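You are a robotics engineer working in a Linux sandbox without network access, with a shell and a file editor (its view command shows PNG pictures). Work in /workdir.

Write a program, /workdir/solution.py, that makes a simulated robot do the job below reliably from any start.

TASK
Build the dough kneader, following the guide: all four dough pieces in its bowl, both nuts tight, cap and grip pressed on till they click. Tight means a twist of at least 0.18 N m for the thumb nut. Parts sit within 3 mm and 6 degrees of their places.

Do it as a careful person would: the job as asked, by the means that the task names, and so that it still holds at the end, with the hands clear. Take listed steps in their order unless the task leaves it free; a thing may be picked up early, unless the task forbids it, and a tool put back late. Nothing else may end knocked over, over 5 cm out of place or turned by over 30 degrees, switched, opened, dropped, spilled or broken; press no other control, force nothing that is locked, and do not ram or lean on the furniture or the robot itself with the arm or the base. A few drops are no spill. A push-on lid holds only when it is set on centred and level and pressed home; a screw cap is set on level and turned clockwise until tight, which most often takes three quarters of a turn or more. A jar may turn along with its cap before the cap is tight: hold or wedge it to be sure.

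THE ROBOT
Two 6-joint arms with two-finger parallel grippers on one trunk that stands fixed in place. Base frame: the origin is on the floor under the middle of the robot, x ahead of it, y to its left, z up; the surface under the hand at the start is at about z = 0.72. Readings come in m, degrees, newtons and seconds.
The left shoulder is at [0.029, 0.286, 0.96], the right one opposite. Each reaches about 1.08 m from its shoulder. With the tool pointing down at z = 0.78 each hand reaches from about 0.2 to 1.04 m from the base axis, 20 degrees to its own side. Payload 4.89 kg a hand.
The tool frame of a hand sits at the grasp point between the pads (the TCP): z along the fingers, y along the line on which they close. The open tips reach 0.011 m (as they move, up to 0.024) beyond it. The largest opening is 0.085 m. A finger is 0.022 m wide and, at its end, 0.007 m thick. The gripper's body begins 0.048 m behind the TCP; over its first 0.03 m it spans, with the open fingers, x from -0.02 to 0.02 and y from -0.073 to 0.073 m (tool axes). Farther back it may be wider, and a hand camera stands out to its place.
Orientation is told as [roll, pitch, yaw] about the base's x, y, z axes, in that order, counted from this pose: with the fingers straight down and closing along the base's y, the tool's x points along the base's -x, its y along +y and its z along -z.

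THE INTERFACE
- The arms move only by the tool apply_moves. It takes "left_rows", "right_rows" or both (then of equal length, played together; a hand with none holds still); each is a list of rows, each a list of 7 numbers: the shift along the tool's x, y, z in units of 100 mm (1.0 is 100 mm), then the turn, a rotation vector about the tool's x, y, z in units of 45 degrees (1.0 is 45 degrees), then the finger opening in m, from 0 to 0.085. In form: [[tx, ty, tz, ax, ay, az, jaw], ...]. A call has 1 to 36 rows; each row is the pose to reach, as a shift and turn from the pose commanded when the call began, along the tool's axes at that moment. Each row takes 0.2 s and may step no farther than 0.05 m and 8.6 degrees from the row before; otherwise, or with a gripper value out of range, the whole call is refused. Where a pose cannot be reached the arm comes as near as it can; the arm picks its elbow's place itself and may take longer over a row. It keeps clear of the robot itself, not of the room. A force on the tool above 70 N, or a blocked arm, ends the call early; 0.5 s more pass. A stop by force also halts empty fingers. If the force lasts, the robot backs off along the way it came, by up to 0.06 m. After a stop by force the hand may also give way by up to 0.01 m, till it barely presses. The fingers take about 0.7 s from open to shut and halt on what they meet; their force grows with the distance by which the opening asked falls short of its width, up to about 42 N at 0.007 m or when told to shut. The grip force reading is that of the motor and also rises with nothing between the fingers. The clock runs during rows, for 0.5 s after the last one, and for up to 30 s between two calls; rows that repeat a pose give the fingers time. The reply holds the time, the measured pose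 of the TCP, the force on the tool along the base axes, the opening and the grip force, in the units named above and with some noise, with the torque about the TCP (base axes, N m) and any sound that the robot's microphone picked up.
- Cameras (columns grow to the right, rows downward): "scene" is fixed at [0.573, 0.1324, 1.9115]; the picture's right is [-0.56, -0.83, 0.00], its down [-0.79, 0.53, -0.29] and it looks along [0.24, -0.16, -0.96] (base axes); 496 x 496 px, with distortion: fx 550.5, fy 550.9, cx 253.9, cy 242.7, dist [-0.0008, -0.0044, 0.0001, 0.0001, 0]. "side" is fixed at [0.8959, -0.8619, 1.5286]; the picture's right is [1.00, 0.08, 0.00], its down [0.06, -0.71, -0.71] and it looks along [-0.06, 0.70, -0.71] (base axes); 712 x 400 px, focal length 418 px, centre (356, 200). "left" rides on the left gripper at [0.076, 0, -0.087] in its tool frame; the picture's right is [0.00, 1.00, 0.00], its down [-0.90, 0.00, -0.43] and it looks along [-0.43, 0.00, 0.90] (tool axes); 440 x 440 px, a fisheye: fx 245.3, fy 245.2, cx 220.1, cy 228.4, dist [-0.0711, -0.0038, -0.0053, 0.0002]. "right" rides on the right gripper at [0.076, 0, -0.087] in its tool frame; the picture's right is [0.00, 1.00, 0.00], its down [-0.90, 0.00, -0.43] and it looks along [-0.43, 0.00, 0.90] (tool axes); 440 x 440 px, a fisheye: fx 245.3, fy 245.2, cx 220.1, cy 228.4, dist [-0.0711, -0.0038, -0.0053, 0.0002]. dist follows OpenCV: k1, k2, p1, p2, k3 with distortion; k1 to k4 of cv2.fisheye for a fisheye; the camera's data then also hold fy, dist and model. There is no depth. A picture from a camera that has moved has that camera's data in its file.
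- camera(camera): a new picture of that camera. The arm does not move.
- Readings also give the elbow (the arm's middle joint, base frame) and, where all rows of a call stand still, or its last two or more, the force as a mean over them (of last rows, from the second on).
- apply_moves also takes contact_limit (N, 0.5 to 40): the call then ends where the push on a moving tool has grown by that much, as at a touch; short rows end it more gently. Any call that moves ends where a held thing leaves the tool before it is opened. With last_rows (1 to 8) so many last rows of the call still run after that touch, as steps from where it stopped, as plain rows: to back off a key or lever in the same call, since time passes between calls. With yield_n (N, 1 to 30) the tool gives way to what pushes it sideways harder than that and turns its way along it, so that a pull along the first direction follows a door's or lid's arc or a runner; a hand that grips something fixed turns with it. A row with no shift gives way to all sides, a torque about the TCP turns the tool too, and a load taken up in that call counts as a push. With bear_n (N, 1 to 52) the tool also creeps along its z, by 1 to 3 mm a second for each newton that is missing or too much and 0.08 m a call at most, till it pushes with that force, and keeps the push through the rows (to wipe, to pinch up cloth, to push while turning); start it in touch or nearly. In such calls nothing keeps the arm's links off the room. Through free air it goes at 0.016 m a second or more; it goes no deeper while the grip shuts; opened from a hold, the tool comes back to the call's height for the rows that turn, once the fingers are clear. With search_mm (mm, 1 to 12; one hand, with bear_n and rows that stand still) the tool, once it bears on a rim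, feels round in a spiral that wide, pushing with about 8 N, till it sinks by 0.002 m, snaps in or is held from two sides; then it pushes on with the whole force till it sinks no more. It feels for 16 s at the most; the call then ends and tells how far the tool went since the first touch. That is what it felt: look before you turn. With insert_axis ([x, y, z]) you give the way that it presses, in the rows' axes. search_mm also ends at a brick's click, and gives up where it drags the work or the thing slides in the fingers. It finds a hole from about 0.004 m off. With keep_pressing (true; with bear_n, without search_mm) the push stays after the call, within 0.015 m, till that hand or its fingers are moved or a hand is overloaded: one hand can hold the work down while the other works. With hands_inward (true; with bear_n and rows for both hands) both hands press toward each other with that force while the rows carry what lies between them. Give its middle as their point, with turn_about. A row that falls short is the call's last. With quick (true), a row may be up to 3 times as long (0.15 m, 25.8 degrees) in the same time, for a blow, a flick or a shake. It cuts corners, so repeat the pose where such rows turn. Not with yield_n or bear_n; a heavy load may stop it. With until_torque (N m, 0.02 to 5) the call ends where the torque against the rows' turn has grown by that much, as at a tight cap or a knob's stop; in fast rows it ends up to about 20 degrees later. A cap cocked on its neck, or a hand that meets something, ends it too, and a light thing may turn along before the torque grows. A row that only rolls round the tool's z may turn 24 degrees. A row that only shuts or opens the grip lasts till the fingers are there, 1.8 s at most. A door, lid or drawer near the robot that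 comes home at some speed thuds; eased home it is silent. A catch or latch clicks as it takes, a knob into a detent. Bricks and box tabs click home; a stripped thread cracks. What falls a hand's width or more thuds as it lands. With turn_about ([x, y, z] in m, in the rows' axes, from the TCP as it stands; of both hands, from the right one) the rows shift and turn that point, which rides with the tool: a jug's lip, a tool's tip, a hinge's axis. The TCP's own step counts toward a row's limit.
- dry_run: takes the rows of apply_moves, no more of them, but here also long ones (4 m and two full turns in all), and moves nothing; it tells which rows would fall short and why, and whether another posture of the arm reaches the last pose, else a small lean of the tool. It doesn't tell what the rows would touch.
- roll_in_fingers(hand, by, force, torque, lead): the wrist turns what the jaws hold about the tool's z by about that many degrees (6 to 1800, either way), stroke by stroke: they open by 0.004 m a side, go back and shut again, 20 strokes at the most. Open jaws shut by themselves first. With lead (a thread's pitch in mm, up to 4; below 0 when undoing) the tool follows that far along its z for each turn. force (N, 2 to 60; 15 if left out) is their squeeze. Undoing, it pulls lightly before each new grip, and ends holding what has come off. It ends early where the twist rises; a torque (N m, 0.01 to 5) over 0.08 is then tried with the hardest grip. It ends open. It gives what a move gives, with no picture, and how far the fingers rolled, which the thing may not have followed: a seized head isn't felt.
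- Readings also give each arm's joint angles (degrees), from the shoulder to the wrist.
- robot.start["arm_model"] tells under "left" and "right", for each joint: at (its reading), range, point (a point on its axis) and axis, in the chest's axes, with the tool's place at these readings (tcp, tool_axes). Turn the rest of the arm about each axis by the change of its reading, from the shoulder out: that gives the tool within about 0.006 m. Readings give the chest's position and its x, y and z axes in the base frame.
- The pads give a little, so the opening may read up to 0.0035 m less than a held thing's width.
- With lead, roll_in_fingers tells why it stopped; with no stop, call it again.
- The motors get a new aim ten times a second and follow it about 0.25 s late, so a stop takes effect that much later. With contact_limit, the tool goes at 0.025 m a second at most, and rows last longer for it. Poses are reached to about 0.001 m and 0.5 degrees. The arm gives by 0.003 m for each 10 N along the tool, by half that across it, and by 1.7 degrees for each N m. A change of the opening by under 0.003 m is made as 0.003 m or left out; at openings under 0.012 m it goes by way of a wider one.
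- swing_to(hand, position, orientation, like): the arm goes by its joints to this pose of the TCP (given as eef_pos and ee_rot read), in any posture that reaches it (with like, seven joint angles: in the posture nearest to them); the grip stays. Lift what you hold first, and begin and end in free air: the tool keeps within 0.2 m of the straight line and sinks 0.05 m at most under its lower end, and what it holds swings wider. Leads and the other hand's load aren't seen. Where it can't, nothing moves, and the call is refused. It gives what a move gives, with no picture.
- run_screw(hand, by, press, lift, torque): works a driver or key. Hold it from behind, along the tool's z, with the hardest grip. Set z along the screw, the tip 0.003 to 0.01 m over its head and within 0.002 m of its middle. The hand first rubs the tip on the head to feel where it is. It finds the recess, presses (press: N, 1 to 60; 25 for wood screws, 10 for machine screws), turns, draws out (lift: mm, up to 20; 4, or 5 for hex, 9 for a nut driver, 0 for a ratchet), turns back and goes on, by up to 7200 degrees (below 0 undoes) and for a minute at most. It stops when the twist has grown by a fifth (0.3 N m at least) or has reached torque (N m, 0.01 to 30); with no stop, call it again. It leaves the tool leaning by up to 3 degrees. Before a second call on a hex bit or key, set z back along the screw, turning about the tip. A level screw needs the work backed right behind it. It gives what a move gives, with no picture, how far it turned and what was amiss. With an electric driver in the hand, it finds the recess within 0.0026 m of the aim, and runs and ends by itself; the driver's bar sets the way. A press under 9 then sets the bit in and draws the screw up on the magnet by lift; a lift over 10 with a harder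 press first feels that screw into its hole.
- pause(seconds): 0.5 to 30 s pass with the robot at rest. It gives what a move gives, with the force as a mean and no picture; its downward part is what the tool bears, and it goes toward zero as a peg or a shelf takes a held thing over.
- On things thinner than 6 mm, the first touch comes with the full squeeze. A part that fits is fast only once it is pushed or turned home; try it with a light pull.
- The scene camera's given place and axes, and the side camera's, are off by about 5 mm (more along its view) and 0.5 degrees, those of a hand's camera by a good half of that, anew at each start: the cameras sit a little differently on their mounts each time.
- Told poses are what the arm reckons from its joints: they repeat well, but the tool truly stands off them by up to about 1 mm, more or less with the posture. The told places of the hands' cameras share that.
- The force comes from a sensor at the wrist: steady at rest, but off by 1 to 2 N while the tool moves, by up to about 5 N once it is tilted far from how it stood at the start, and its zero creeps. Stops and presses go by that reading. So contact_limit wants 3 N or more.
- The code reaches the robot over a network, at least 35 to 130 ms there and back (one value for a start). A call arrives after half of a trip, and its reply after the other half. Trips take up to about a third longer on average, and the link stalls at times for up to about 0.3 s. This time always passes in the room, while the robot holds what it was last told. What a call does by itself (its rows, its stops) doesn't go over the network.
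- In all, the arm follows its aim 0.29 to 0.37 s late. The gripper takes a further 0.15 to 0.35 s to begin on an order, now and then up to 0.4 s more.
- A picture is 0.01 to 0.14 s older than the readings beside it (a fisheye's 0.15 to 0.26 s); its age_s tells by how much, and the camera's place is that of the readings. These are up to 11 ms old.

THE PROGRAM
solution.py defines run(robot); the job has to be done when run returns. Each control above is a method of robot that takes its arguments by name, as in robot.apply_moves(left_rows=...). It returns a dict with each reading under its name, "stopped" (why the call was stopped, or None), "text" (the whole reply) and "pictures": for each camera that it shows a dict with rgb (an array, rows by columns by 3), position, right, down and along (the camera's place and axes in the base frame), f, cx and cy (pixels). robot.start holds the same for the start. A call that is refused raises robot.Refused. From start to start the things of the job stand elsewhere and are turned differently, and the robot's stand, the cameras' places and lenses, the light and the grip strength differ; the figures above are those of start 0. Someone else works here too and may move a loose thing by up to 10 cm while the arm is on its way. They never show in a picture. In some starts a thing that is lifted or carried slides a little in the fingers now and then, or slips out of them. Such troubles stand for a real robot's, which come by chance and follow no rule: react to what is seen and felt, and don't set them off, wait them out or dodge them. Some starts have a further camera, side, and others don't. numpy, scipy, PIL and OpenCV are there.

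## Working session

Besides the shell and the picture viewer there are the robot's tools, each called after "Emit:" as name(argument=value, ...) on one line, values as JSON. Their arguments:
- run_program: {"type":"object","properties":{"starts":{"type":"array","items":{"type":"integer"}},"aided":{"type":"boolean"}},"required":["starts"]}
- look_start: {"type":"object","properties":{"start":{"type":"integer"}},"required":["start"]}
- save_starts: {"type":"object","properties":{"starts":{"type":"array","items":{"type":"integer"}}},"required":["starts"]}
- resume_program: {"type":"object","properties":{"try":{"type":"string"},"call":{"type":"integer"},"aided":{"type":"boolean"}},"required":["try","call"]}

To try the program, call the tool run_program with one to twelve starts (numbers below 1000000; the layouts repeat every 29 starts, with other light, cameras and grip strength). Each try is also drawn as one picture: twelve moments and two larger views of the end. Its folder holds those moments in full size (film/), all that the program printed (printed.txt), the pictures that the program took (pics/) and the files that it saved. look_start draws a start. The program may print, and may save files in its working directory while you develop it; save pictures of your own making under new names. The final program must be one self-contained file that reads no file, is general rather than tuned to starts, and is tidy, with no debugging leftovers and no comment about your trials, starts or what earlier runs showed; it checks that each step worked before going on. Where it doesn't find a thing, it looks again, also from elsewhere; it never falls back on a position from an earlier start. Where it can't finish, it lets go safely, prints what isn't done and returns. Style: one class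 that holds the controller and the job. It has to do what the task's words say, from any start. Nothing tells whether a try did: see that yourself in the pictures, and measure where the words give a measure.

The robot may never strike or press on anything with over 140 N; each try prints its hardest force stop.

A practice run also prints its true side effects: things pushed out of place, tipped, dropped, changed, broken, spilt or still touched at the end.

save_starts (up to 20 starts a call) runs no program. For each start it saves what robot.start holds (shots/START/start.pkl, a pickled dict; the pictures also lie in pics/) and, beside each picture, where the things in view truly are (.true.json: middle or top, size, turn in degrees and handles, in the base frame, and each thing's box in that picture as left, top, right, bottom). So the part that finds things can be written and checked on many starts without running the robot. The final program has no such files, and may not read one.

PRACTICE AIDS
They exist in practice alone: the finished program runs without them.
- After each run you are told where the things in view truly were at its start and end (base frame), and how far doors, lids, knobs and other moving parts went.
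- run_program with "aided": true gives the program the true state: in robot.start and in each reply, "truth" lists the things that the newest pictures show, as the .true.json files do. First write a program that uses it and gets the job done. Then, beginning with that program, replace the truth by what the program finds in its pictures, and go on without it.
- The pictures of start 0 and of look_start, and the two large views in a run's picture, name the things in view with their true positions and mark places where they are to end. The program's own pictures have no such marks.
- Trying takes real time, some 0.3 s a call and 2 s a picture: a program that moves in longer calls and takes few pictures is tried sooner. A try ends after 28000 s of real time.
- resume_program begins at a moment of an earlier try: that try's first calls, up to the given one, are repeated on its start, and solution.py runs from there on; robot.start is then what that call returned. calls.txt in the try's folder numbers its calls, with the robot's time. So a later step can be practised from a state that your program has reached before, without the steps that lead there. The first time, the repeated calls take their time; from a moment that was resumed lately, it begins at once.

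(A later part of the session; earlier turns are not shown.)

```bash
cd /workdir && grep -n "def still\|def st(" -A7 dev/*.py | cut -c1-260 | head -30; for f in runs/00[6-9]*/printed.txt runs/010*/printed.txt; do echo $f; head -c 1500 $f | cut -c1-250; done | head -60; grep -l -i dough dev/*.py
```

```text
dev/lib0.py:82:def st(b,h,tag='',r=None):
dev/lib0.py-83-    L=b.last; extra=''
dev/lib0.py-84-    if r is not None: extra=str(r['stopped'])+' | '+' | '.join(l for l in r['text'].split('\n') if not l.startswith(('left_','right_','chest','time_s','left joints','right joints','stopped')))
dev/lib0.py-85-    print(tag,h,L['time_s'],L[h+'_eef_pos'],L[h+'_ee_rot'],'F',L[h+'_ft_force'],'T',L[h+'_torque'],'w',L[h+'_gripper_width'],L[h+'_finger_force'],extra)
dev/lib0.py-86-def mv(b,h,p,R=None,jaw=None,step=0.04,hold=1,tag='mv',**k):
dev/lib0.py-87-    rows=b.rows(h,p,R,jaw,step,hold=hold)
dev/lib0.py-88-    if jaw is not None: b.jaw[h]=jaw
dev/lib0.py-89-    r=b.call('apply_moves',**{h+'_rows':rows},**k); st(b,h,tag,r); return r
--
dev/lib0.py:94:def still(b,h,n=5,tag='still',**k):
dev/lib0.py-95-    r=b.call('apply_moves',**{h+'_rows':[[0]*6+[b.jaw[h]]]*n},**k); st(b,h,tag+str(k),r); return r
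dev/lib0.py-96-def truth(b,name=None,show=True):
dev/lib0.py-97-    r=b.call('camera',camera='scene'); T=[t for t in r['truth'] if name is None or t['name']==name]
dev/lib0.py-98-    if show: print('TRUTH',[(t['name'],t['centre'],t.get('yaw'),t.get('tilt')) for t in T])
dev/lib0.py-99-    return T
dev/lib0.py-100-def rel(b,h,d,**k): return mv(b,h,b.pose(h)[0]+np.array(d),**k)
dev/lib0.py-101-def to2(b,h,p,R=None,**k):
runs/006_start3/printed.txt
runs/007_start3/printed.txt
runs/008_start3/printed.txt
Traceback (most recent call last):
  File "solution.py", line 106, in run
    pick(b,h,c+off,0,0.06); R=tilt(0,0)
    ^^^^
NameError: name 'pick' is not defined. Did you mean: 'pickle'?
runs/009_start3/printed.txt
runs/010_start3/printed.txt
dev/dims.py
dev/e1.py
dev/e2.py
dev/e3.py
dev/e4.py
dev/e5.py
dev/z_survey.py
```

```bash
cd /workdir && ls -la . src dev tools && wc -l src/*.py && cat src/a_geom.py
```

```text
.:
total 76
drwxr-xr-x 10 agent agent  4096 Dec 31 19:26 .
drwxr-xr-x 22 root  root   4096 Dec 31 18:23 ..
drwxr-xr-x  2 agent agent  4096 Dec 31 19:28 dev
drwxr-xr-x  2 agent agent  4096 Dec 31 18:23 pics
drwxr-xr-x 25 agent agent  4096 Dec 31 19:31 runs
drwxr-xr-x 31 agent agent  4096 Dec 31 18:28 shots
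-rw-r--r--  1 agent agent 36684 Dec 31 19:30 solution.py
drwxr-xr-x  2 agent agent  4096 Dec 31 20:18 src
drwxr-xr-x  3 agent agent  4096 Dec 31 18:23 start0
drwxr-xr-x  2 agent agent  4096 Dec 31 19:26 tools
drwxr-xr-x  2 agent agent  4096 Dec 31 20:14 v

dev:
total 64
drwxr-xr-x  2 agent agent 4096 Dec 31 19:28 .
drwxr-xr-x 10 agent agent 4096 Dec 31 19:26 ..
-rw-r--r--  1 agent agent 7255 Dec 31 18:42 dims.py
-rw-r--r--  1 agent agent  470 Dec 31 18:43 dimv.py
-rw-r--r--  1 agent agent 1771 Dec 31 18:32 e1.py
-rw-r--r--  1 agent agent 1568 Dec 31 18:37 e2.py
-rw-r--r--  1 agent agent 2894 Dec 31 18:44 e3.py
-rw-r--r--  1 agent agent 3561 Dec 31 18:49 e4.py
-rw-r--r--  1 agent agent 1877 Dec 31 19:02 e5.py
-rw-r--r--  1 agent agent  305 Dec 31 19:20 e6.py
-rw-r--r--  1 agent agent 5893 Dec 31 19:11 lib0.py
-rw-r--r--  1 agent agent 4327 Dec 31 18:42 vis0.py
-rw-r--r--  1 agent agent 1471 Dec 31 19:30 z_survey.py

src:
total 96
drwxr-xr-x  2 agent agent  4096 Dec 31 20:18 .
drwxr-xr-x 10 agent agent  4096 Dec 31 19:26 ..
-rw-r--r--  1 agent agent 12508 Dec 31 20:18 a_geom.py
-rw-r--r--  1 agent agent 10807 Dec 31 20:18 b_vis.py
-rw-r--r--  1 agent agent  2932 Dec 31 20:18 c_map.py
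-rw-r--r--  1 agent agent  8822 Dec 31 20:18 d_find.py
-rw-r--r--  1 agent agent  8969 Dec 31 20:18 d_plan.py
-rw-r--r--  1 agent agent 31314 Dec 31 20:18 e_ctl.py

tools:
total 28
drwxr-xr-x  2 agent agent 4096 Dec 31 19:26 .
drwxr-xr-x 10 agent agent 4096 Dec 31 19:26 ..
-rw-r--r--  1 agent agent  936 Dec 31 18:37 cam.py
-rw-r--r--  1 agent agent  749 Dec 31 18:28 mont.py
-rw-r--r--  1 agent agent 2061 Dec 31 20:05 off.py
-rw-r--r--  1 agent agent  813 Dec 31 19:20 rel.py
-rw-r--r--  1 agent agent  840 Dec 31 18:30 tab.py
  289 src/a_geom.py
  220 src/b_vis.py
   72 src/c_map.py
  159 src/d_find.py
  167 src/d_plan.py
  619 src/e_ctl.py
 1526 total
"""Builds the dough kneader, following its guide.

The parts are found by fitting their outlines to pictures of the hand cameras. Grasps and paths are
planned against a height map of what was found, and each step is checked by touch and by sight.
Lengths are in metres and angles in degrees, except that shapes are written in millimetres.
"""
import functools
import itertools
from types import SimpleNamespace

import cv2
import numpy as np
from scipy.spatial.transform import Rotation

MM = 0.001
X, Y, Z = np.eye(3)
HANDS = ("right", "left")
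OTHER = {"right": "left", "left": "right"}
TABLE_HEIGHT = 0.72
BOARD_SIZE = np.array([0.33, 0.88, 0.009])


# ---------------------------------------------------------------- poses (4 x 4 matrices)

def frame(position=(0, 0, 0), axes=np.eye(3)):
    pose = np.eye(4)
    pose[:3, :3], pose[:3, 3] = axes, position
    return pose


def shift(x, y, z):
    return frame((x, y, z))


def turn(axis, degrees):
    return frame(axes=cv2.Rodrigues(np.radians(degrees) * np.asarray(axis, float))[0])


def inverse(pose):
    return frame(-pose[:3, :3].T @ pose[:3, 3], pose[:3, :3].T)


def carry(pose, points):
    return points @ pose[:3, :3].T + pose[:3, 3]


def rotation_vector(pose):
    return Rotation.from_matrix(pose[:3, :3]).as_rotvec(degrees=True)


def unit(vectors):
    return vectors / (np.linalg.norm(vectors, axis=-1, keepdims=True) + 1e-12)


def dot(a, b):
    return np.sum(a * b, -1)


def angle_between(a, b):
    return np.degrees(np.arccos(np.clip(dot(unit(a), unit(b)), -1, 1)))


def heading(vector):
    return np.degrees(np.arctan2(vector[1], vector[0]))


def lean(pose):
    return angle_between(pose[:3, 2], Z)


def aligned(pose, axis):
    """The pose, turned the shortest way about its origin so that its z lies along the axis."""
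    normal = np.cross(pose[:3, 2], axis)
    swing = turn(unit(normal), angle_between(pose[:3, 2], axis))
    return frame(pose[:3, 3], (swing @ pose)[:3, :3])


def flat(vector):
    return vector * [1, 1, 0]


def lattice(*ranges):
    return np.stack(np.meshgrid(*ranges, indexing="ij"), -1)


# ---------------------------------------------------------------- shapes

def lathe(*levels, x=0, hole=False):
    """A round solid, from levels of (height, radius)."""
    rows = [(z, x, r, r) for z, r in levels]
    return SimpleNamespace(levels=np.array(rows) * MM, round=True, hole=hole)


def block(*levels, hole=False):
    """A square solid, from levels of (height, first x, last x, half width)."""
    rows = [(z, (a + b) / 2, abs(b - a) / 2, half) for z, a, b, half in levels]
    return SimpleNamespace(levels=np.array(rows) * MM, round=False, hole=hole)


def inside(solids, points):
    result = np.zeros(points.shape[:-1], bool)
    for solid in solids:
        heights = solid.levels[:, 0]
        margin = 0.05 * MM if solid.hole else -0.05 * MM
        within = (points[..., 2] > heights[0] - margin) & (points[..., 2] < heights[-1] + margin)
        x, y, z = points[within].T
        middle, half_x, half_y = (np.interp(z, heights, column) for column in solid.levels.T[1:])
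        if solid.round:
            within[within] = np.hypot(x - middle, y) < half_x + margin
        else:
            within[within] = (abs(x - middle) < half_x + margin) & (abs(y) < half_y + margin)
        result = result & ~within if solid.hole else result | within
    return result


def mesh_edges(solid, step):
    """The edges of a solid's mesh: their two ends and the normals of the two faces that meet."""
    z, middle, half_x, half_y = solid.levels.T[..., None]
    if solid.round:
        sides = int(np.clip(2 * np.pi * half_x.max() / step, 28, 120))
        angles = np.arange(sides) * 2 * np.pi / sides
        across, along = np.cos(angles), np.sin(angles)
    else:
        across, along = np.array([[1, -1, -1, 1], [1, 1, -1, -1]])
    corner = np.stack([middle + half_x * across, half_y * along, z + 0 * across], -1)
    following = np.roll(corner, -1, 1)
    side = following - corner
    faces = unit(np.cross(side[:-1] + side[1:], np.diff(corner, axis=0)))
    lid = np.broadcast_to(Z, faces[:1].shape)
    closed = np.concatenate([-lid, faces, lid])
    rings = np.stack([corner, following, closed[:-1], closed[1:]], -2)
    ribs = np.stack([corner[:-1], corner[1:], np.roll(faces, 1, 1), faces], -2)
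    return np.concatenate([rings, ribs]).reshape(-1, 4, 3)


def shape(*solids, step=2 * MM, lumps=0):
    """Solids (a hole cuts those before it), with samples of their edges and of their surface.

    `lumps` is by how many pixels the real outline may stray from theirs.
    """
    edges = np.concatenate([mesh_edges(solid, step) for solid in solids])
    lengths = np.linalg.norm(edges[:, 1] - edges[:, 0], axis=1)
    counts = np.ceil(lengths / step).astype(int)
    start, end, first, second = np.repeat(edges, counts, 0).transpose(1, 0, 2)
    part = np.concatenate([(np.arange(n) + 0.5) / n for n in counts])[:, None]
    points = start + part * (end - start)
    around = inside(solids, points[:, None] + 0.3 * MM * lattice(*[(-1, 1)] * 3).reshape(-1, 3))
    real = around.any(1) & ~around.all(1)
    low, high = points[real].min(0), points[real].max(0)
    grid = lattice(*(np.arange(a + step / 4, b, step) for a, b in zip(low, high)))
    full = np.pad(inside(solids, grid), 1)
    core = np.all([np.roll(full, way, axis) for way in (-1, 1) for axis in range(3)], 0)
    cloud = np.concatenate([points[real], grid[(full & ~core)[1:-1, 1:-1, 1:-1]]])
    return SimpleNamespace(
        solids=solids, points=points[real], spans=((end - start) / np.repeat(counts, counts)[:, None])[real],
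        first=first[real], second=second[real], sharp=(dot(first, second) < 0.7)[real],
        lumps=lumps, cloud=cloud, centre=(low + high) / 2, radius=np.linalg.norm(high - low) / 2)


def blade(side):
    return block((2.5, 12 * side, 52.6 * side, 2.5), (17.2, 12 * side, 55.3 * side, 2.5),
                 (39.7, 47.6 * side, 59.4 * side, 2.5))


POST_X = 106
CRANK_PIN_X = 61
SHAPES = {
    "board": shape(block((0, -165, 165, 440), (9, -165, 165, 440)), step=8 * MM),
    "base": shape(
        block((0, -100, 100, 55), (6, -100, 100, 55)), block((6, -123.8, 123.8, 79.4), (17.9, -123.3, 123.3, 78.9)),
        lathe((17.9, 69.5), (25.7, 68.8)), lathe((17.9, 64.7), (25.7, 68), hole=True),
        *[lathe((17.9, 8.9), (114, 8.9), (114, 3.2), (138, 3.2), x=x) for x in (-POST_X, POST_X)], step=3 * MM),
    "bowl": shape(
        lathe((0, 62), (80, 84.7)), lathe((3.5, 59.5), (80, 82), hole=True), lathe((3.5, 3), (19.5, 3)), step=3 * MM),
    "paddle": shape(
        lathe((0, 16), (18, 12.8), (18, 7.1), (113, 7.1)), blade(1), blade(-1),
        block((113, -4.4, 4.4, 4.4), (126, -4.4, 4.4, 4.4)), lathe((126, 2.1), (135.6, 2.1))),
    "dough": shape(
        lathe(*[(17 - 17 * np.cos(a), 20 * np.sin(a)) for a in np.radians(np.arange(10, 171, 16))]), lumps=3),
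    "bar": shape(
        block((0, -122, 122, 20), (11.7, -122, 122, 20)), lathe((0, 11.7), (11.7, 11.7), hole=True),
        *[lathe((0, 4.4), (11.7, 4.4), x=x, hole=True) for x in (-POST_X, POST_X)], step=3 * MM),
    "nut": shape(lathe((0, 8.9), (5, 8.9), (5, 13.9), (18, 13.9)), lathe((0, 3.8), (18, 3.8), hole=True)),
    "bush": shape(lathe((0, 10.5), (11, 10.5), (11, 17), (21, 17)), lathe((0, 8.2), (21, 7.3), hole=True)),
    "crank": shape(
        block((0, -14, 75, 13), (14.1, -14, 75, 13)), block((0, -4.7, 4.7, 4.7), (14.1, -4.7, 4.7, 4.7), hole=True),
        lathe((14.1, 3.4), (35.2, 3.4), x=CRANK_PIN_X)),
    "cap": shape(
        lathe((0, 11), (11.7, 11), (14.2, 6.5), (15, 1)), lathe((0, 3.8), (9, 2.5), hole=True), step=1.5 * MM),
    "grip": shape(lathe((0, 10.8), (36, 13.4), (43.2, 7.7)), lathe((0, 5.6), (22, 3.6), hole=True)),
}


# ---------------------------------------------------------------- the robot's build

UPPER_ARM, FOREARM, WRIST_OFFSET, WRIST_LINK, TOOL_LENGTH = 0.425, 0.392, 0.134, 0.1, 0.242
JOINT_LIMITS = np.array([[-160, -90, 9, -60, 15, -170], [160, 108, 155, 268, 165, 170]])
CAMERA_PLACE = np.array([0.076, 0, -0.087])
CAMERA_PITCH = 25.5
TOOL_DOWN = turn(Y, 180)


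def arm_side(hand):
    """+1 for the right arm and -1 for the left, and where its first two joint axes cross."""
    side = 1 if hand == "right" else -1
    return side, np.array([0.06, -0.42 * side, 0.96])


def arm_pose(hand, joints):
    """The tool's pose, and the elbow and the wrist's joints, at these joint angles."""
    side, shoulder = arm_side(hand)
    pan, lift, bend, wrist, swing, roll = np.radians(joints)
    out = np.array([np.cos(pan), side * np.sin(pan), 0])
    across = side * np.array([-out[1], out[0], 0])
    elbow = shoulder + UPPER_ARM * (np.sin(lift) * out + np.cos(lift) * Z)
    first = elbow + FOREARM * (np.sin(lift + bend) * out + np.cos(lift + bend) * Z)
    pitch = lift + bend - wrist
    link = np.cos(pitch) * out - np.sin(pitch) * Z
    second = first + WRIST_OFFSET * across
    third = second + WRIST_LINK * link
    z = np.cos(swing) * across - np.sin(swing) * (np.cos(pitch) * Z + np.sin(pitch) * out)
    x = -np.cos(roll) * link - side * np.sin(roll) * np.cross(z, link)
    tool = frame(third + TOOL_LENGTH * z, np.stack([x, np.cross(z, x), z], 1))
    return tool, np.array([elbow, first, second, third])


def arm_joints(hand, tools):
    """The joint angles for tool poses, elbow up. Out of reach they are not within the limits."""
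    side, shoulder = arm_side(hand)
    x, y, z, position = np.moveaxis(tools[..., :3, :], -1, 0)
    third = position - TOOL_LENGTH * z - shoulder
    radius = np.hypot(third[..., 0], third[..., 1])
    pan = np.arctan2(third[..., 1], third[..., 0]) - side * np.arcsin(WRIST_OFFSET / np.maximum(radius, 0.25))
    out = np.stack([np.cos(pan), np.sin(pan), 0 * pan], -1)
    pitch = np.arctan2(-dot(z, out), -z[..., 2])
    link = np.cos(pitch)[..., None] * out - np.sin(pitch)[..., None] * Z
    first = third - WRIST_LINK * link
    ahead, above = dot(first, out), first[..., 2]
    cosine = (ahead ** 2 + above ** 2 - UPPER_ARM ** 2 - FOREARM ** 2) / (2 * UPPER_ARM * FOREARM)
    bend = np.arccos(np.clip(cosine, -1, 1)) * (radius > 0.25)
    lift = np.arctan2(ahead, above) - np.arctan2(FOREARM * np.sin(bend), UPPER_ARM + FOREARM * cosine)
    swing = np.arccos(np.clip(side * np.cross(out, z)[..., 2], -1, 1))
    roll = side * np.arctan2(dot(link, y), -dot(link, x))
    return np.degrees(np.stack([side * pan, lift, bend, lift + bend - pitch, swing, roll], -1))


def within_limits(joints):
    return np.all((joints >= JOINT_LIMITS[0]) & (joints <= JOINT_LIMITS[1]), -1)


def reach_to(hand, points):
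    return np.linalg.norm((points - arm_side(hand)[1])[..., :2], axis=-1)


def nearer_hand(point):
    return min(HANDS, key=lambda hand: reach_to(hand, point))


def fingertip(opening):
    """How far the fingertips reach beyond the TCP."""
    return np.interp(opening, [0, 0.03, 0.05, 0.07, 0.085], [0.0241, 0.0237, 0.021, 0.0165, 0.0111])


def finger_pieces(opening):
    """The pad and the linkage of each finger, as convex pieces: corners in the tool's frame."""
    inner, tip = opening / 2 / MM, fingertip(opening) / MM
    knee_y, knee_z = np.interp(opening, [0, 0.085], [64, 73]), np.interp(opening, [0, 0.085], [-56, -84])
    outlines = [
        (11, [(inner, tip), (inner + 8, tip), (inner + 13, tip - 38), (inner, tip - 38)]),
        (19, [(inner + 6, tip - 33), (inner + 31, tip - 38), (knee_y, knee_z), (12, -80)])]
    return [np.array([(x, side * y, z) for x in (-half, half) for y, z in outline]) * MM
            for side in (-1, 1) for half, outline in outlines]


def body_pieces():
    """The gripper's body, the box on its back and its camera, like finger_pieces."""
    boxes = [(-20, 20, 38, -100, -46), (-38, 38, 38, -200, -100), (-56, -30, 19, -118, -78), (30, 102, 15, -122, -79)]
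    return [np.array([(x, y, z) for x in (x0, x1) for y, z in ((-half, z0), (half, z0), (half, z1), (-half, z1))]) * MM
            for x0, x1, half, z0, z1 in boxes]


def skin(piece, step):
    """Points on the faces of a six-sided piece."""
    corners = piece.reshape(2, 4, 3)[:, [0, 1, 3, 2]].reshape(2, 2, 2, 3)
    counts = [int(np.linalg.norm(np.diff(corners, axis=k), axis=-1).max() / step) + 2 for k in range(3)]
    parts = lattice(*(np.linspace(0, 1, n) for n in counts)).reshape(-1, 3)
    parts = parts[((parts == 0) | (parts == 1)).any(1)]
    weights = np.stack([1 - parts, parts], -1)
    return np.einsum("ni,nj,nk,ijkd->nd", *weights.transpose(1, 0, 2), corners)
```

```bash
cd /workdir && cat src/b_vis.py src/c_map.py
```

```text
# ---------------------------------------------------------------- pictures

SIGHT_STEPS = np.array([0.5, 1, 2, 3.5, 5, 7, 10, 13, 17, 22, 28, 35, 44, 55, 68, 84, 104, 130]) * MM


def make_mount():
    """How a hand's camera truly sits against its told place, and how well that is known."""
    return SimpleNamespace(pose=np.eye(4), certainty=np.diag(20 * np.repeat([0.003, 0.005], 3) ** -2.0))


def make_view(picture, tool=None, opening=None, mount=None):
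    """A picture with its camera. A hand camera's told place is corrected by the shared `mount`."""
    told = frame(picture["position"], np.stack([picture[k] for k in ("right", "down", "along")], 1))
    rgb = np.asarray(picture["rgb"], np.uint8)
    view = SimpleNamespace(
        told=told, mount=mount or make_mount(),
        image=cv2.GaussianBlur(rgb.astype(np.float32), (0, 0), 0.6),
        fisheye=picture.get("model") == "fisheye", dist=picture.get("dist", np.zeros(4)),
        focal=np.array([picture["f"], picture.get("fy", picture["f"])]),
        middle=np.array([picture["cx"], picture["cy"]]), usable=np.zeros(rgb.shape[:2], np.uint8))
    view.usable[3:-3, 3:-3] = 1
    if view.fisheye:
        pixels = lattice(np.arange(rgb.shape[0]), np.arange(rgb.shape[1]))[..., ::-1]
        view.usable[np.linalg.norm(pixels - view.middle, axis=-1) > 0.96 * picture["f"]] = 0
        gripper = np.concatenate([skin(piece, 1.5 * MM) for piece in finger_pieces(opening) + body_pieces()[:1]])
        columns, rows = project(view, carry(tool, gripper)).clip(0, len(rgb) - 1).astype(int).T
        view.usable[rows, columns] = 0
        view.usable = cv2.erode(view.usable, np.ones((9, 9), np.uint8))
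    return view


def camera_pose(view):
    return view.told @ view.mount.pose


def project(view, points):
    camera = camera_pose(view)
    local = (points - camera[:3, 3]) @ camera[:3, :3]
    off_axis = np.hypot(local[..., 0], local[..., 1]) + 1e-12
    if view.fisheye:
        spread, terms = np.arctan2(off_axis, local[..., 2]), view.dist[:4]
    else:
        spread, terms = np.minimum(off_axis / np.maximum(local[..., 2], 1e-6), 2), view.dist[:2]
    bent = spread * np.polyval([*terms[::-1], 1], spread ** 2)
    return view.middle + view.focal * local[..., :2] * (bent / off_axis)[..., None]


def sample(image, pixels):
    return cv2.remap(image, pixels.astype(np.float32), None, cv2.INTER_LINEAR)


def in_picture(view, pixels):
    height, width = view.usable.shape
    columns, rows = np.moveaxis(np.rint(pixels).astype(int), -1, 0)
    return view.usable[rows.clip(0, height - 1), columns.clip(0, width - 1)] > 0


def hidden(thing, points, eye):
    """Which points the thing hides from the eye."""
    local, eye = carry(inverse(thing.pose), points), carry(inverse(thing.pose), eye)
    ways = unit(eye - local)
    to_centre = thing.shape.centre - local
    ahead = dot(to_centre, ways)
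    passing = np.linalg.norm(to_centre - np.maximum(ahead, 0)[:, None] * ways, axis=1) < thing.shape.radius
    if passing.any():
        steps = SIGHT_STEPS[SIGHT_STEPS < ahead.max() + thing.shape.radius]
        rays = local[passing, None] + steps[:, None] * ways[passing, None]
        passing[passing] = inside(thing.shape.solids, rays).any(1)
    return passing


def outline(thing, eye, others=()):
    """Indices of the edge samples that show from the eye: sharp edges and silhouettes."""
    form = thing.shape
    ways = carry(inverse(thing.pose), eye) - form.points
    grazing = dot(ways, form.first) * dot(ways, form.second) < 0
    shown = np.flatnonzero(form.sharp | grazing)
    for cover in (thing, *others):
        if len(shown):
            shown = shown[~hidden(cover, carry(thing.pose, form.points[shown]), eye)]
    return shown


def find_edges(view, pixels, normals, width):
    """For each point, the offset along its normal to the likeliest edge, and that edge's support (0 to 1)."""
    offsets = np.arange(-int(2.5 * width + 2), int(2.5 * width + 2) + 0.1, 0.5)
    line = pixels[:, None] + offsets[:, None] * normals[:, None]
    aside = (normals[:, ::-1] * [1, -1])[:, None]
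    before, middle, after = (sample(view.image, line + k * aside) for k in (-1, 0, 1))
    profile = (before + middle + after) / 3
    across = np.linalg.norm(profile[:, 2:] - profile[:, :-2], axis=2)
    along = np.linalg.norm(after - before, axis=2)[:, 2:-2] / 2
    slope = across[:, 1:-1]
    contrast = np.maximum(slope - along - 1, 0) / (profile[:, 2:-2].mean(2) + 40)
    peak = (slope >= across[:, :-2]) & (slope > across[:, 2:])
    rise, bend = across[:, :-2] - across[:, 2:], across[:, :-2] - 2 * slope + across[:, 2:]
    places = offsets[2:-2] + 0.25 * np.clip(rise / np.minimum(bend, -1e-6), -1, 1)
    support = peak * contrast / (contrast + 0.06) * np.exp(-0.5 * (places / width) ** 2)
    best = np.arange(len(pixels)), support.argmax(1)
    return places[best], support[best]


def edge_terms(thing, view, shown, width):
    """How the thing's edges lie against the picture's, and how that changes as they move."""
    points = carry(thing.pose, thing.shape.points[shown])
    pixels = project(view, points + 1e-4 * np.eye(4, 3, -1)[:, None])
    seen = in_picture(view, pixels[0])
    if seen.sum() < 5:
        return None
    slopes = (pixels[1:] - pixels[0])[:, seen] / 1e-4
    spans = np.einsum("nk,knd->nd", thing.shape.spans[shown][seen] @ thing.pose[:3, :3].T, slopes)
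    normals = unit(spans)[:, ::-1] * [1, -1]
    offsets, support = find_edges(view, pixels[0, seen], normals, max(width, thing.shape.lumps))
    return SimpleNamespace(
        points=points[seen], slopes=np.einsum("nd,knd->nk", normals, slopes), offsets=offsets,
        support=support, lengths=np.minimum(np.linalg.norm(spans, axis=1), 4))


def twist_slopes(terms, pivot):
    """The edges' change with a shift and with a turn about the pivot."""
    return np.hstack([terms.slopes, np.cross(terms.points - pivot, terms.slopes)])


def twisted(pose, twist, pivot):
    return frame(pivot + twist[:3]) @ turn(twist[3:], np.degrees(1)) @ frame(-pivot) @ pose


def centre(thing):
    return carry(thing.pose, thing.shape.centre)


def in_sight(thing, view):
    return in_picture(view, project(view, carry(thing.pose, thing.shape.points[::20]))).mean() > 0.2


def make_thing(kind, pose):
    return SimpleNamespace(
        kind=kind, shape=SHAPES[kind], pose=pose, score=0.0, match=0.0, hand=None, lost=False, placed=False, fast=False)


def fit(thing, views, widths=(6, 3, 1.5, 1), others=(), freedom=np.eye(6), give=(0.01, 0.3)):
    """Moves the thing till its edges lie on those of the pictures, and rates the match.

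    `freedom` holds, as columns, the twists that it may make; `give` is the shift (m) and the turn
    (radians) that are plausible from where it starts.
    """
    stiffness = np.diag(np.repeat(give, 3) ** -2.0) * 20
    moved = np.zeros(6)
    for width in widths:
        shown = [outline(thing, camera_pose(view)[:3, 3], others) for view in views]
        for _ in range(2):
            pivot, normal, pull = centre(thing), stiffness.copy(), -stiffness @ moved
            found = [edge_terms(thing, view, indices, width) for view, indices in zip(views, shown)]
            found = [terms for terms in found if terms]
            for terms in found:
                slopes = twist_slopes(terms, pivot)
                weighted = slopes.T * terms.support ** 2 * terms.lengths / width
                normal += weighted @ slopes
                pull += weighted @ terms.offsets
            twist = freedom @ np.linalg.solve(freedom.T @ normal @ freedom, freedom.T @ pull)
            thing.pose = twisted(thing.pose, twist, pivot)
            moved += twist
    length = sum(terms.lengths.sum() for terms in found)
    thing.match = sum(terms.support @ terms.lengths for terms in found) / max(length, 20)
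    thing.score = (thing.match - 0.25) * length
    return thing


def calibrate(thing, views, widths, others=()):
    """Fits a thing and the mount of the camera that took the views together. The board stays level on the table."""
    mount, moved = views[0].mount, np.zeros(6)
    stiffness = np.zeros((12, 12))
    stiffness[:6, :6], stiffness[6:, 6:] = np.diag(np.repeat([0.003, 0.03], 3) ** -2.0), mount.certainty
    if thing.kind == "board":
        stiffness[2:5, 2:5] = 1e14 * np.eye(3)
    for width in widths:
        shown = [outline(thing, camera_pose(view)[:3, 3], others) for view in views]
        for _ in range(2):
            pivot, normal, pull = centre(thing), stiffness.copy(), -stiffness[:, 6:] @ moved
            for view, indices in zip(views, shown):
                terms, camera = edge_terms(thing, view, indices, width), camera_pose(view)
                if terms:
                    own = -twist_slopes(terms, camera[:3, 3]) @ np.kron(np.eye(2), camera[:3, :3])
                    slopes = np.hstack([twist_slopes(terms, pivot), own])
                    weighted = slopes.T * terms.support ** 2 * terms.lengths / width
                    normal += weighted @ slopes
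                    pull += weighted @ terms.offsets
            twist = np.linalg.solve(normal, pull)
            thing.pose = twisted(thing.pose, twist[:6], pivot)
            mount.pose = mount.pose @ twisted(np.eye(4), twist[6:], np.zeros(3))
            moved += twist[6:]
    mount.certainty = np.linalg.inv(np.linalg.inv(normal)[6:, 6:])


def find_board(views):
    """The work board: a grey rectangle in a surround of wood. Its x points away from the robot."""
    cell = 0.01
    reach = np.arange(-1.3, 1.3, cell)
    points = lattice(reach, reach, [TABLE_HEIGHT])[:, :, 0]
    total, count = np.zeros((2, len(reach), len(reach)), np.float32)
    for view in views:
        pixels = project(view, points)
        colour, seen = sample(cv2.blur(view.image, (3, 3)), pixels) + 5, in_picture(view, pixels)
        total += seen * np.clip((np.log(colour[..., 0] / colour[..., 2]) - 0.4) / 0.2, -1, 1)
        count += seen
    wooden = total / np.maximum(count, 1)
    depth, length = np.rint(BOARD_SIZE[:2] / cell).astype(int)
    ahead = (points[..., 0] > 0.4) & (points[..., 0] < 1.1) & (abs(points[..., 1]) < 0.5)
    choices = []
    for yaw in np.arange(-90, 90, 1.5):
        spun = carry(turn(Z, yaw), points)
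        turned = sample(wooden, (spun[..., 1::-1] - reach[0]) / cell)
        core, inner, outer = (cv2.boxFilter(turned, -1, (length + k, depth + k), normalize=False) for k in (-8, 0, 8))
        score = np.where(ahead, (outer - inner) - (inner - core) - 0.2 * core, -np.inf)
        place = np.unravel_index(score.argmax(), score.shape)
        choices.append((score[place], frame(spun[place]) @ turn(Z, yaw)))
    board = make_thing("board", max(choices, key=lambda choice: choice[0])[1])
    return fit(board, views, (5, 3, 2), freedom=np.eye(6)[:, [0, 1, 5]])


# ---------------------------------------------------------------- the height map

CELL = 2 * MM
MAP_CORNER = np.array([-0.42, -0.76])
MAP_CELLS = (400, 760)
GUIDE_HALF_WIDTH, GUIDE_SLOPE, GUIDE_HEIGHT = 0.235, 1.7, 0.28
CLUTTER_GAP, CLUTTER_HEIGHT = 0.07, 0.12


def map_points():
    return lattice(*(corner + CELL * np.arange(n) for corner, n in zip(MAP_CORNER, MAP_CELLS)))


def map_cells(local):
    cells = np.rint((local[..., :2] - MAP_CORNER) / CELL).astype(int)
    return cells[..., 0].clip(0, MAP_CELLS[0] - 1), cells[..., 1].clip(0, MAP_CELLS[1] - 1)


def ground_heights():
    """In the board's frame: the floor that parts rest on, room for the guide, and room for clutter further out."""
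    x, y = np.moveaxis(map_points(), -1, 0)
    floor = BOARD_SIZE[2] * ((abs(x) < BOARD_SIZE[0] / 2) & (abs(y) < BOARD_SIZE[1] / 2))
    guide = np.clip((x - BOARD_SIZE[0] / 2) * GUIDE_SLOPE, 0, GUIDE_HEIGHT) * (abs(y) < GUIDE_HALF_WIDTH)
    clutter = np.clip((abs(y) - BOARD_SIZE[1] / 2 - CLUTTER_GAP) * 2.5, 0, CLUTTER_HEIGHT)
    return np.maximum.accumulate([floor, guide, clutter]).astype(np.float32)


FLOOR, BARE_GROUND, WARY_GROUND = ground_heights()


def widened(heights, margin):
    size = 2 * round(margin / CELL) + 1
    return cv2.dilate(heights, cv2.getStructuringElement(cv2.MORPH_ELLIPSE, (size, size)))


def lowest(thing):
    return carry(thing.pose, thing.shape.points)[:, 2].min()


def make_relief(board, ground, things):
    """Heights of all that stands about, widened a little for close work and more for travel."""
    heights = ground.copy()
    to_board = inverse(board.pose)
    for thing in things:
        local = carry(to_board @ thing.pose, thing.shape.cloud)
        np.maximum.at(heights, map_cells(local), local[:, 2].astype(np.float32))
    return SimpleNamespace(
        board=board, to_board=to_board, exact=heights, near=widened(heights, 4 * MM), far=widened(heights, 22 * MM) + 15 * MM)


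def headroom(relief, heights, points):
    local = carry(relief.to_board, points)
    return np.min(local[..., 2] - heights[map_cells(local)])


BODY_POINTS = np.concatenate([skin(piece, 10 * MM) for piece in body_pieces()])
ARM_SHELL = np.array([(0, 0, -52)] + [(35 * np.cos(a), 35 * np.sin(a), -38) for a in np.arange(6) * np.pi / 3]) * MM


def hand_points(*openings):
    """Points on the gripper at these openings, in the tool's frame."""
    return np.concatenate([skin(piece, 6 * MM) for opening in openings for piece in finger_pieces(opening)] + [BODY_POINTS])


def arm_clearance(hand, joints, points, relief, heights):
    """The least height of the arm, and of these points of its tool, over the relief."""
    tool, links = arm_pose(hand, joints)
    links = np.vstack([links, carry(tool, -0.2 * Z)])
    axis = np.linspace(links[:-1], links[1:], 7).reshape(-1, 1, 3)
    return min(headroom(relief, heights, carry(tool, points)), headroom(relief, relief.far, axis + ARM_SHELL))
```

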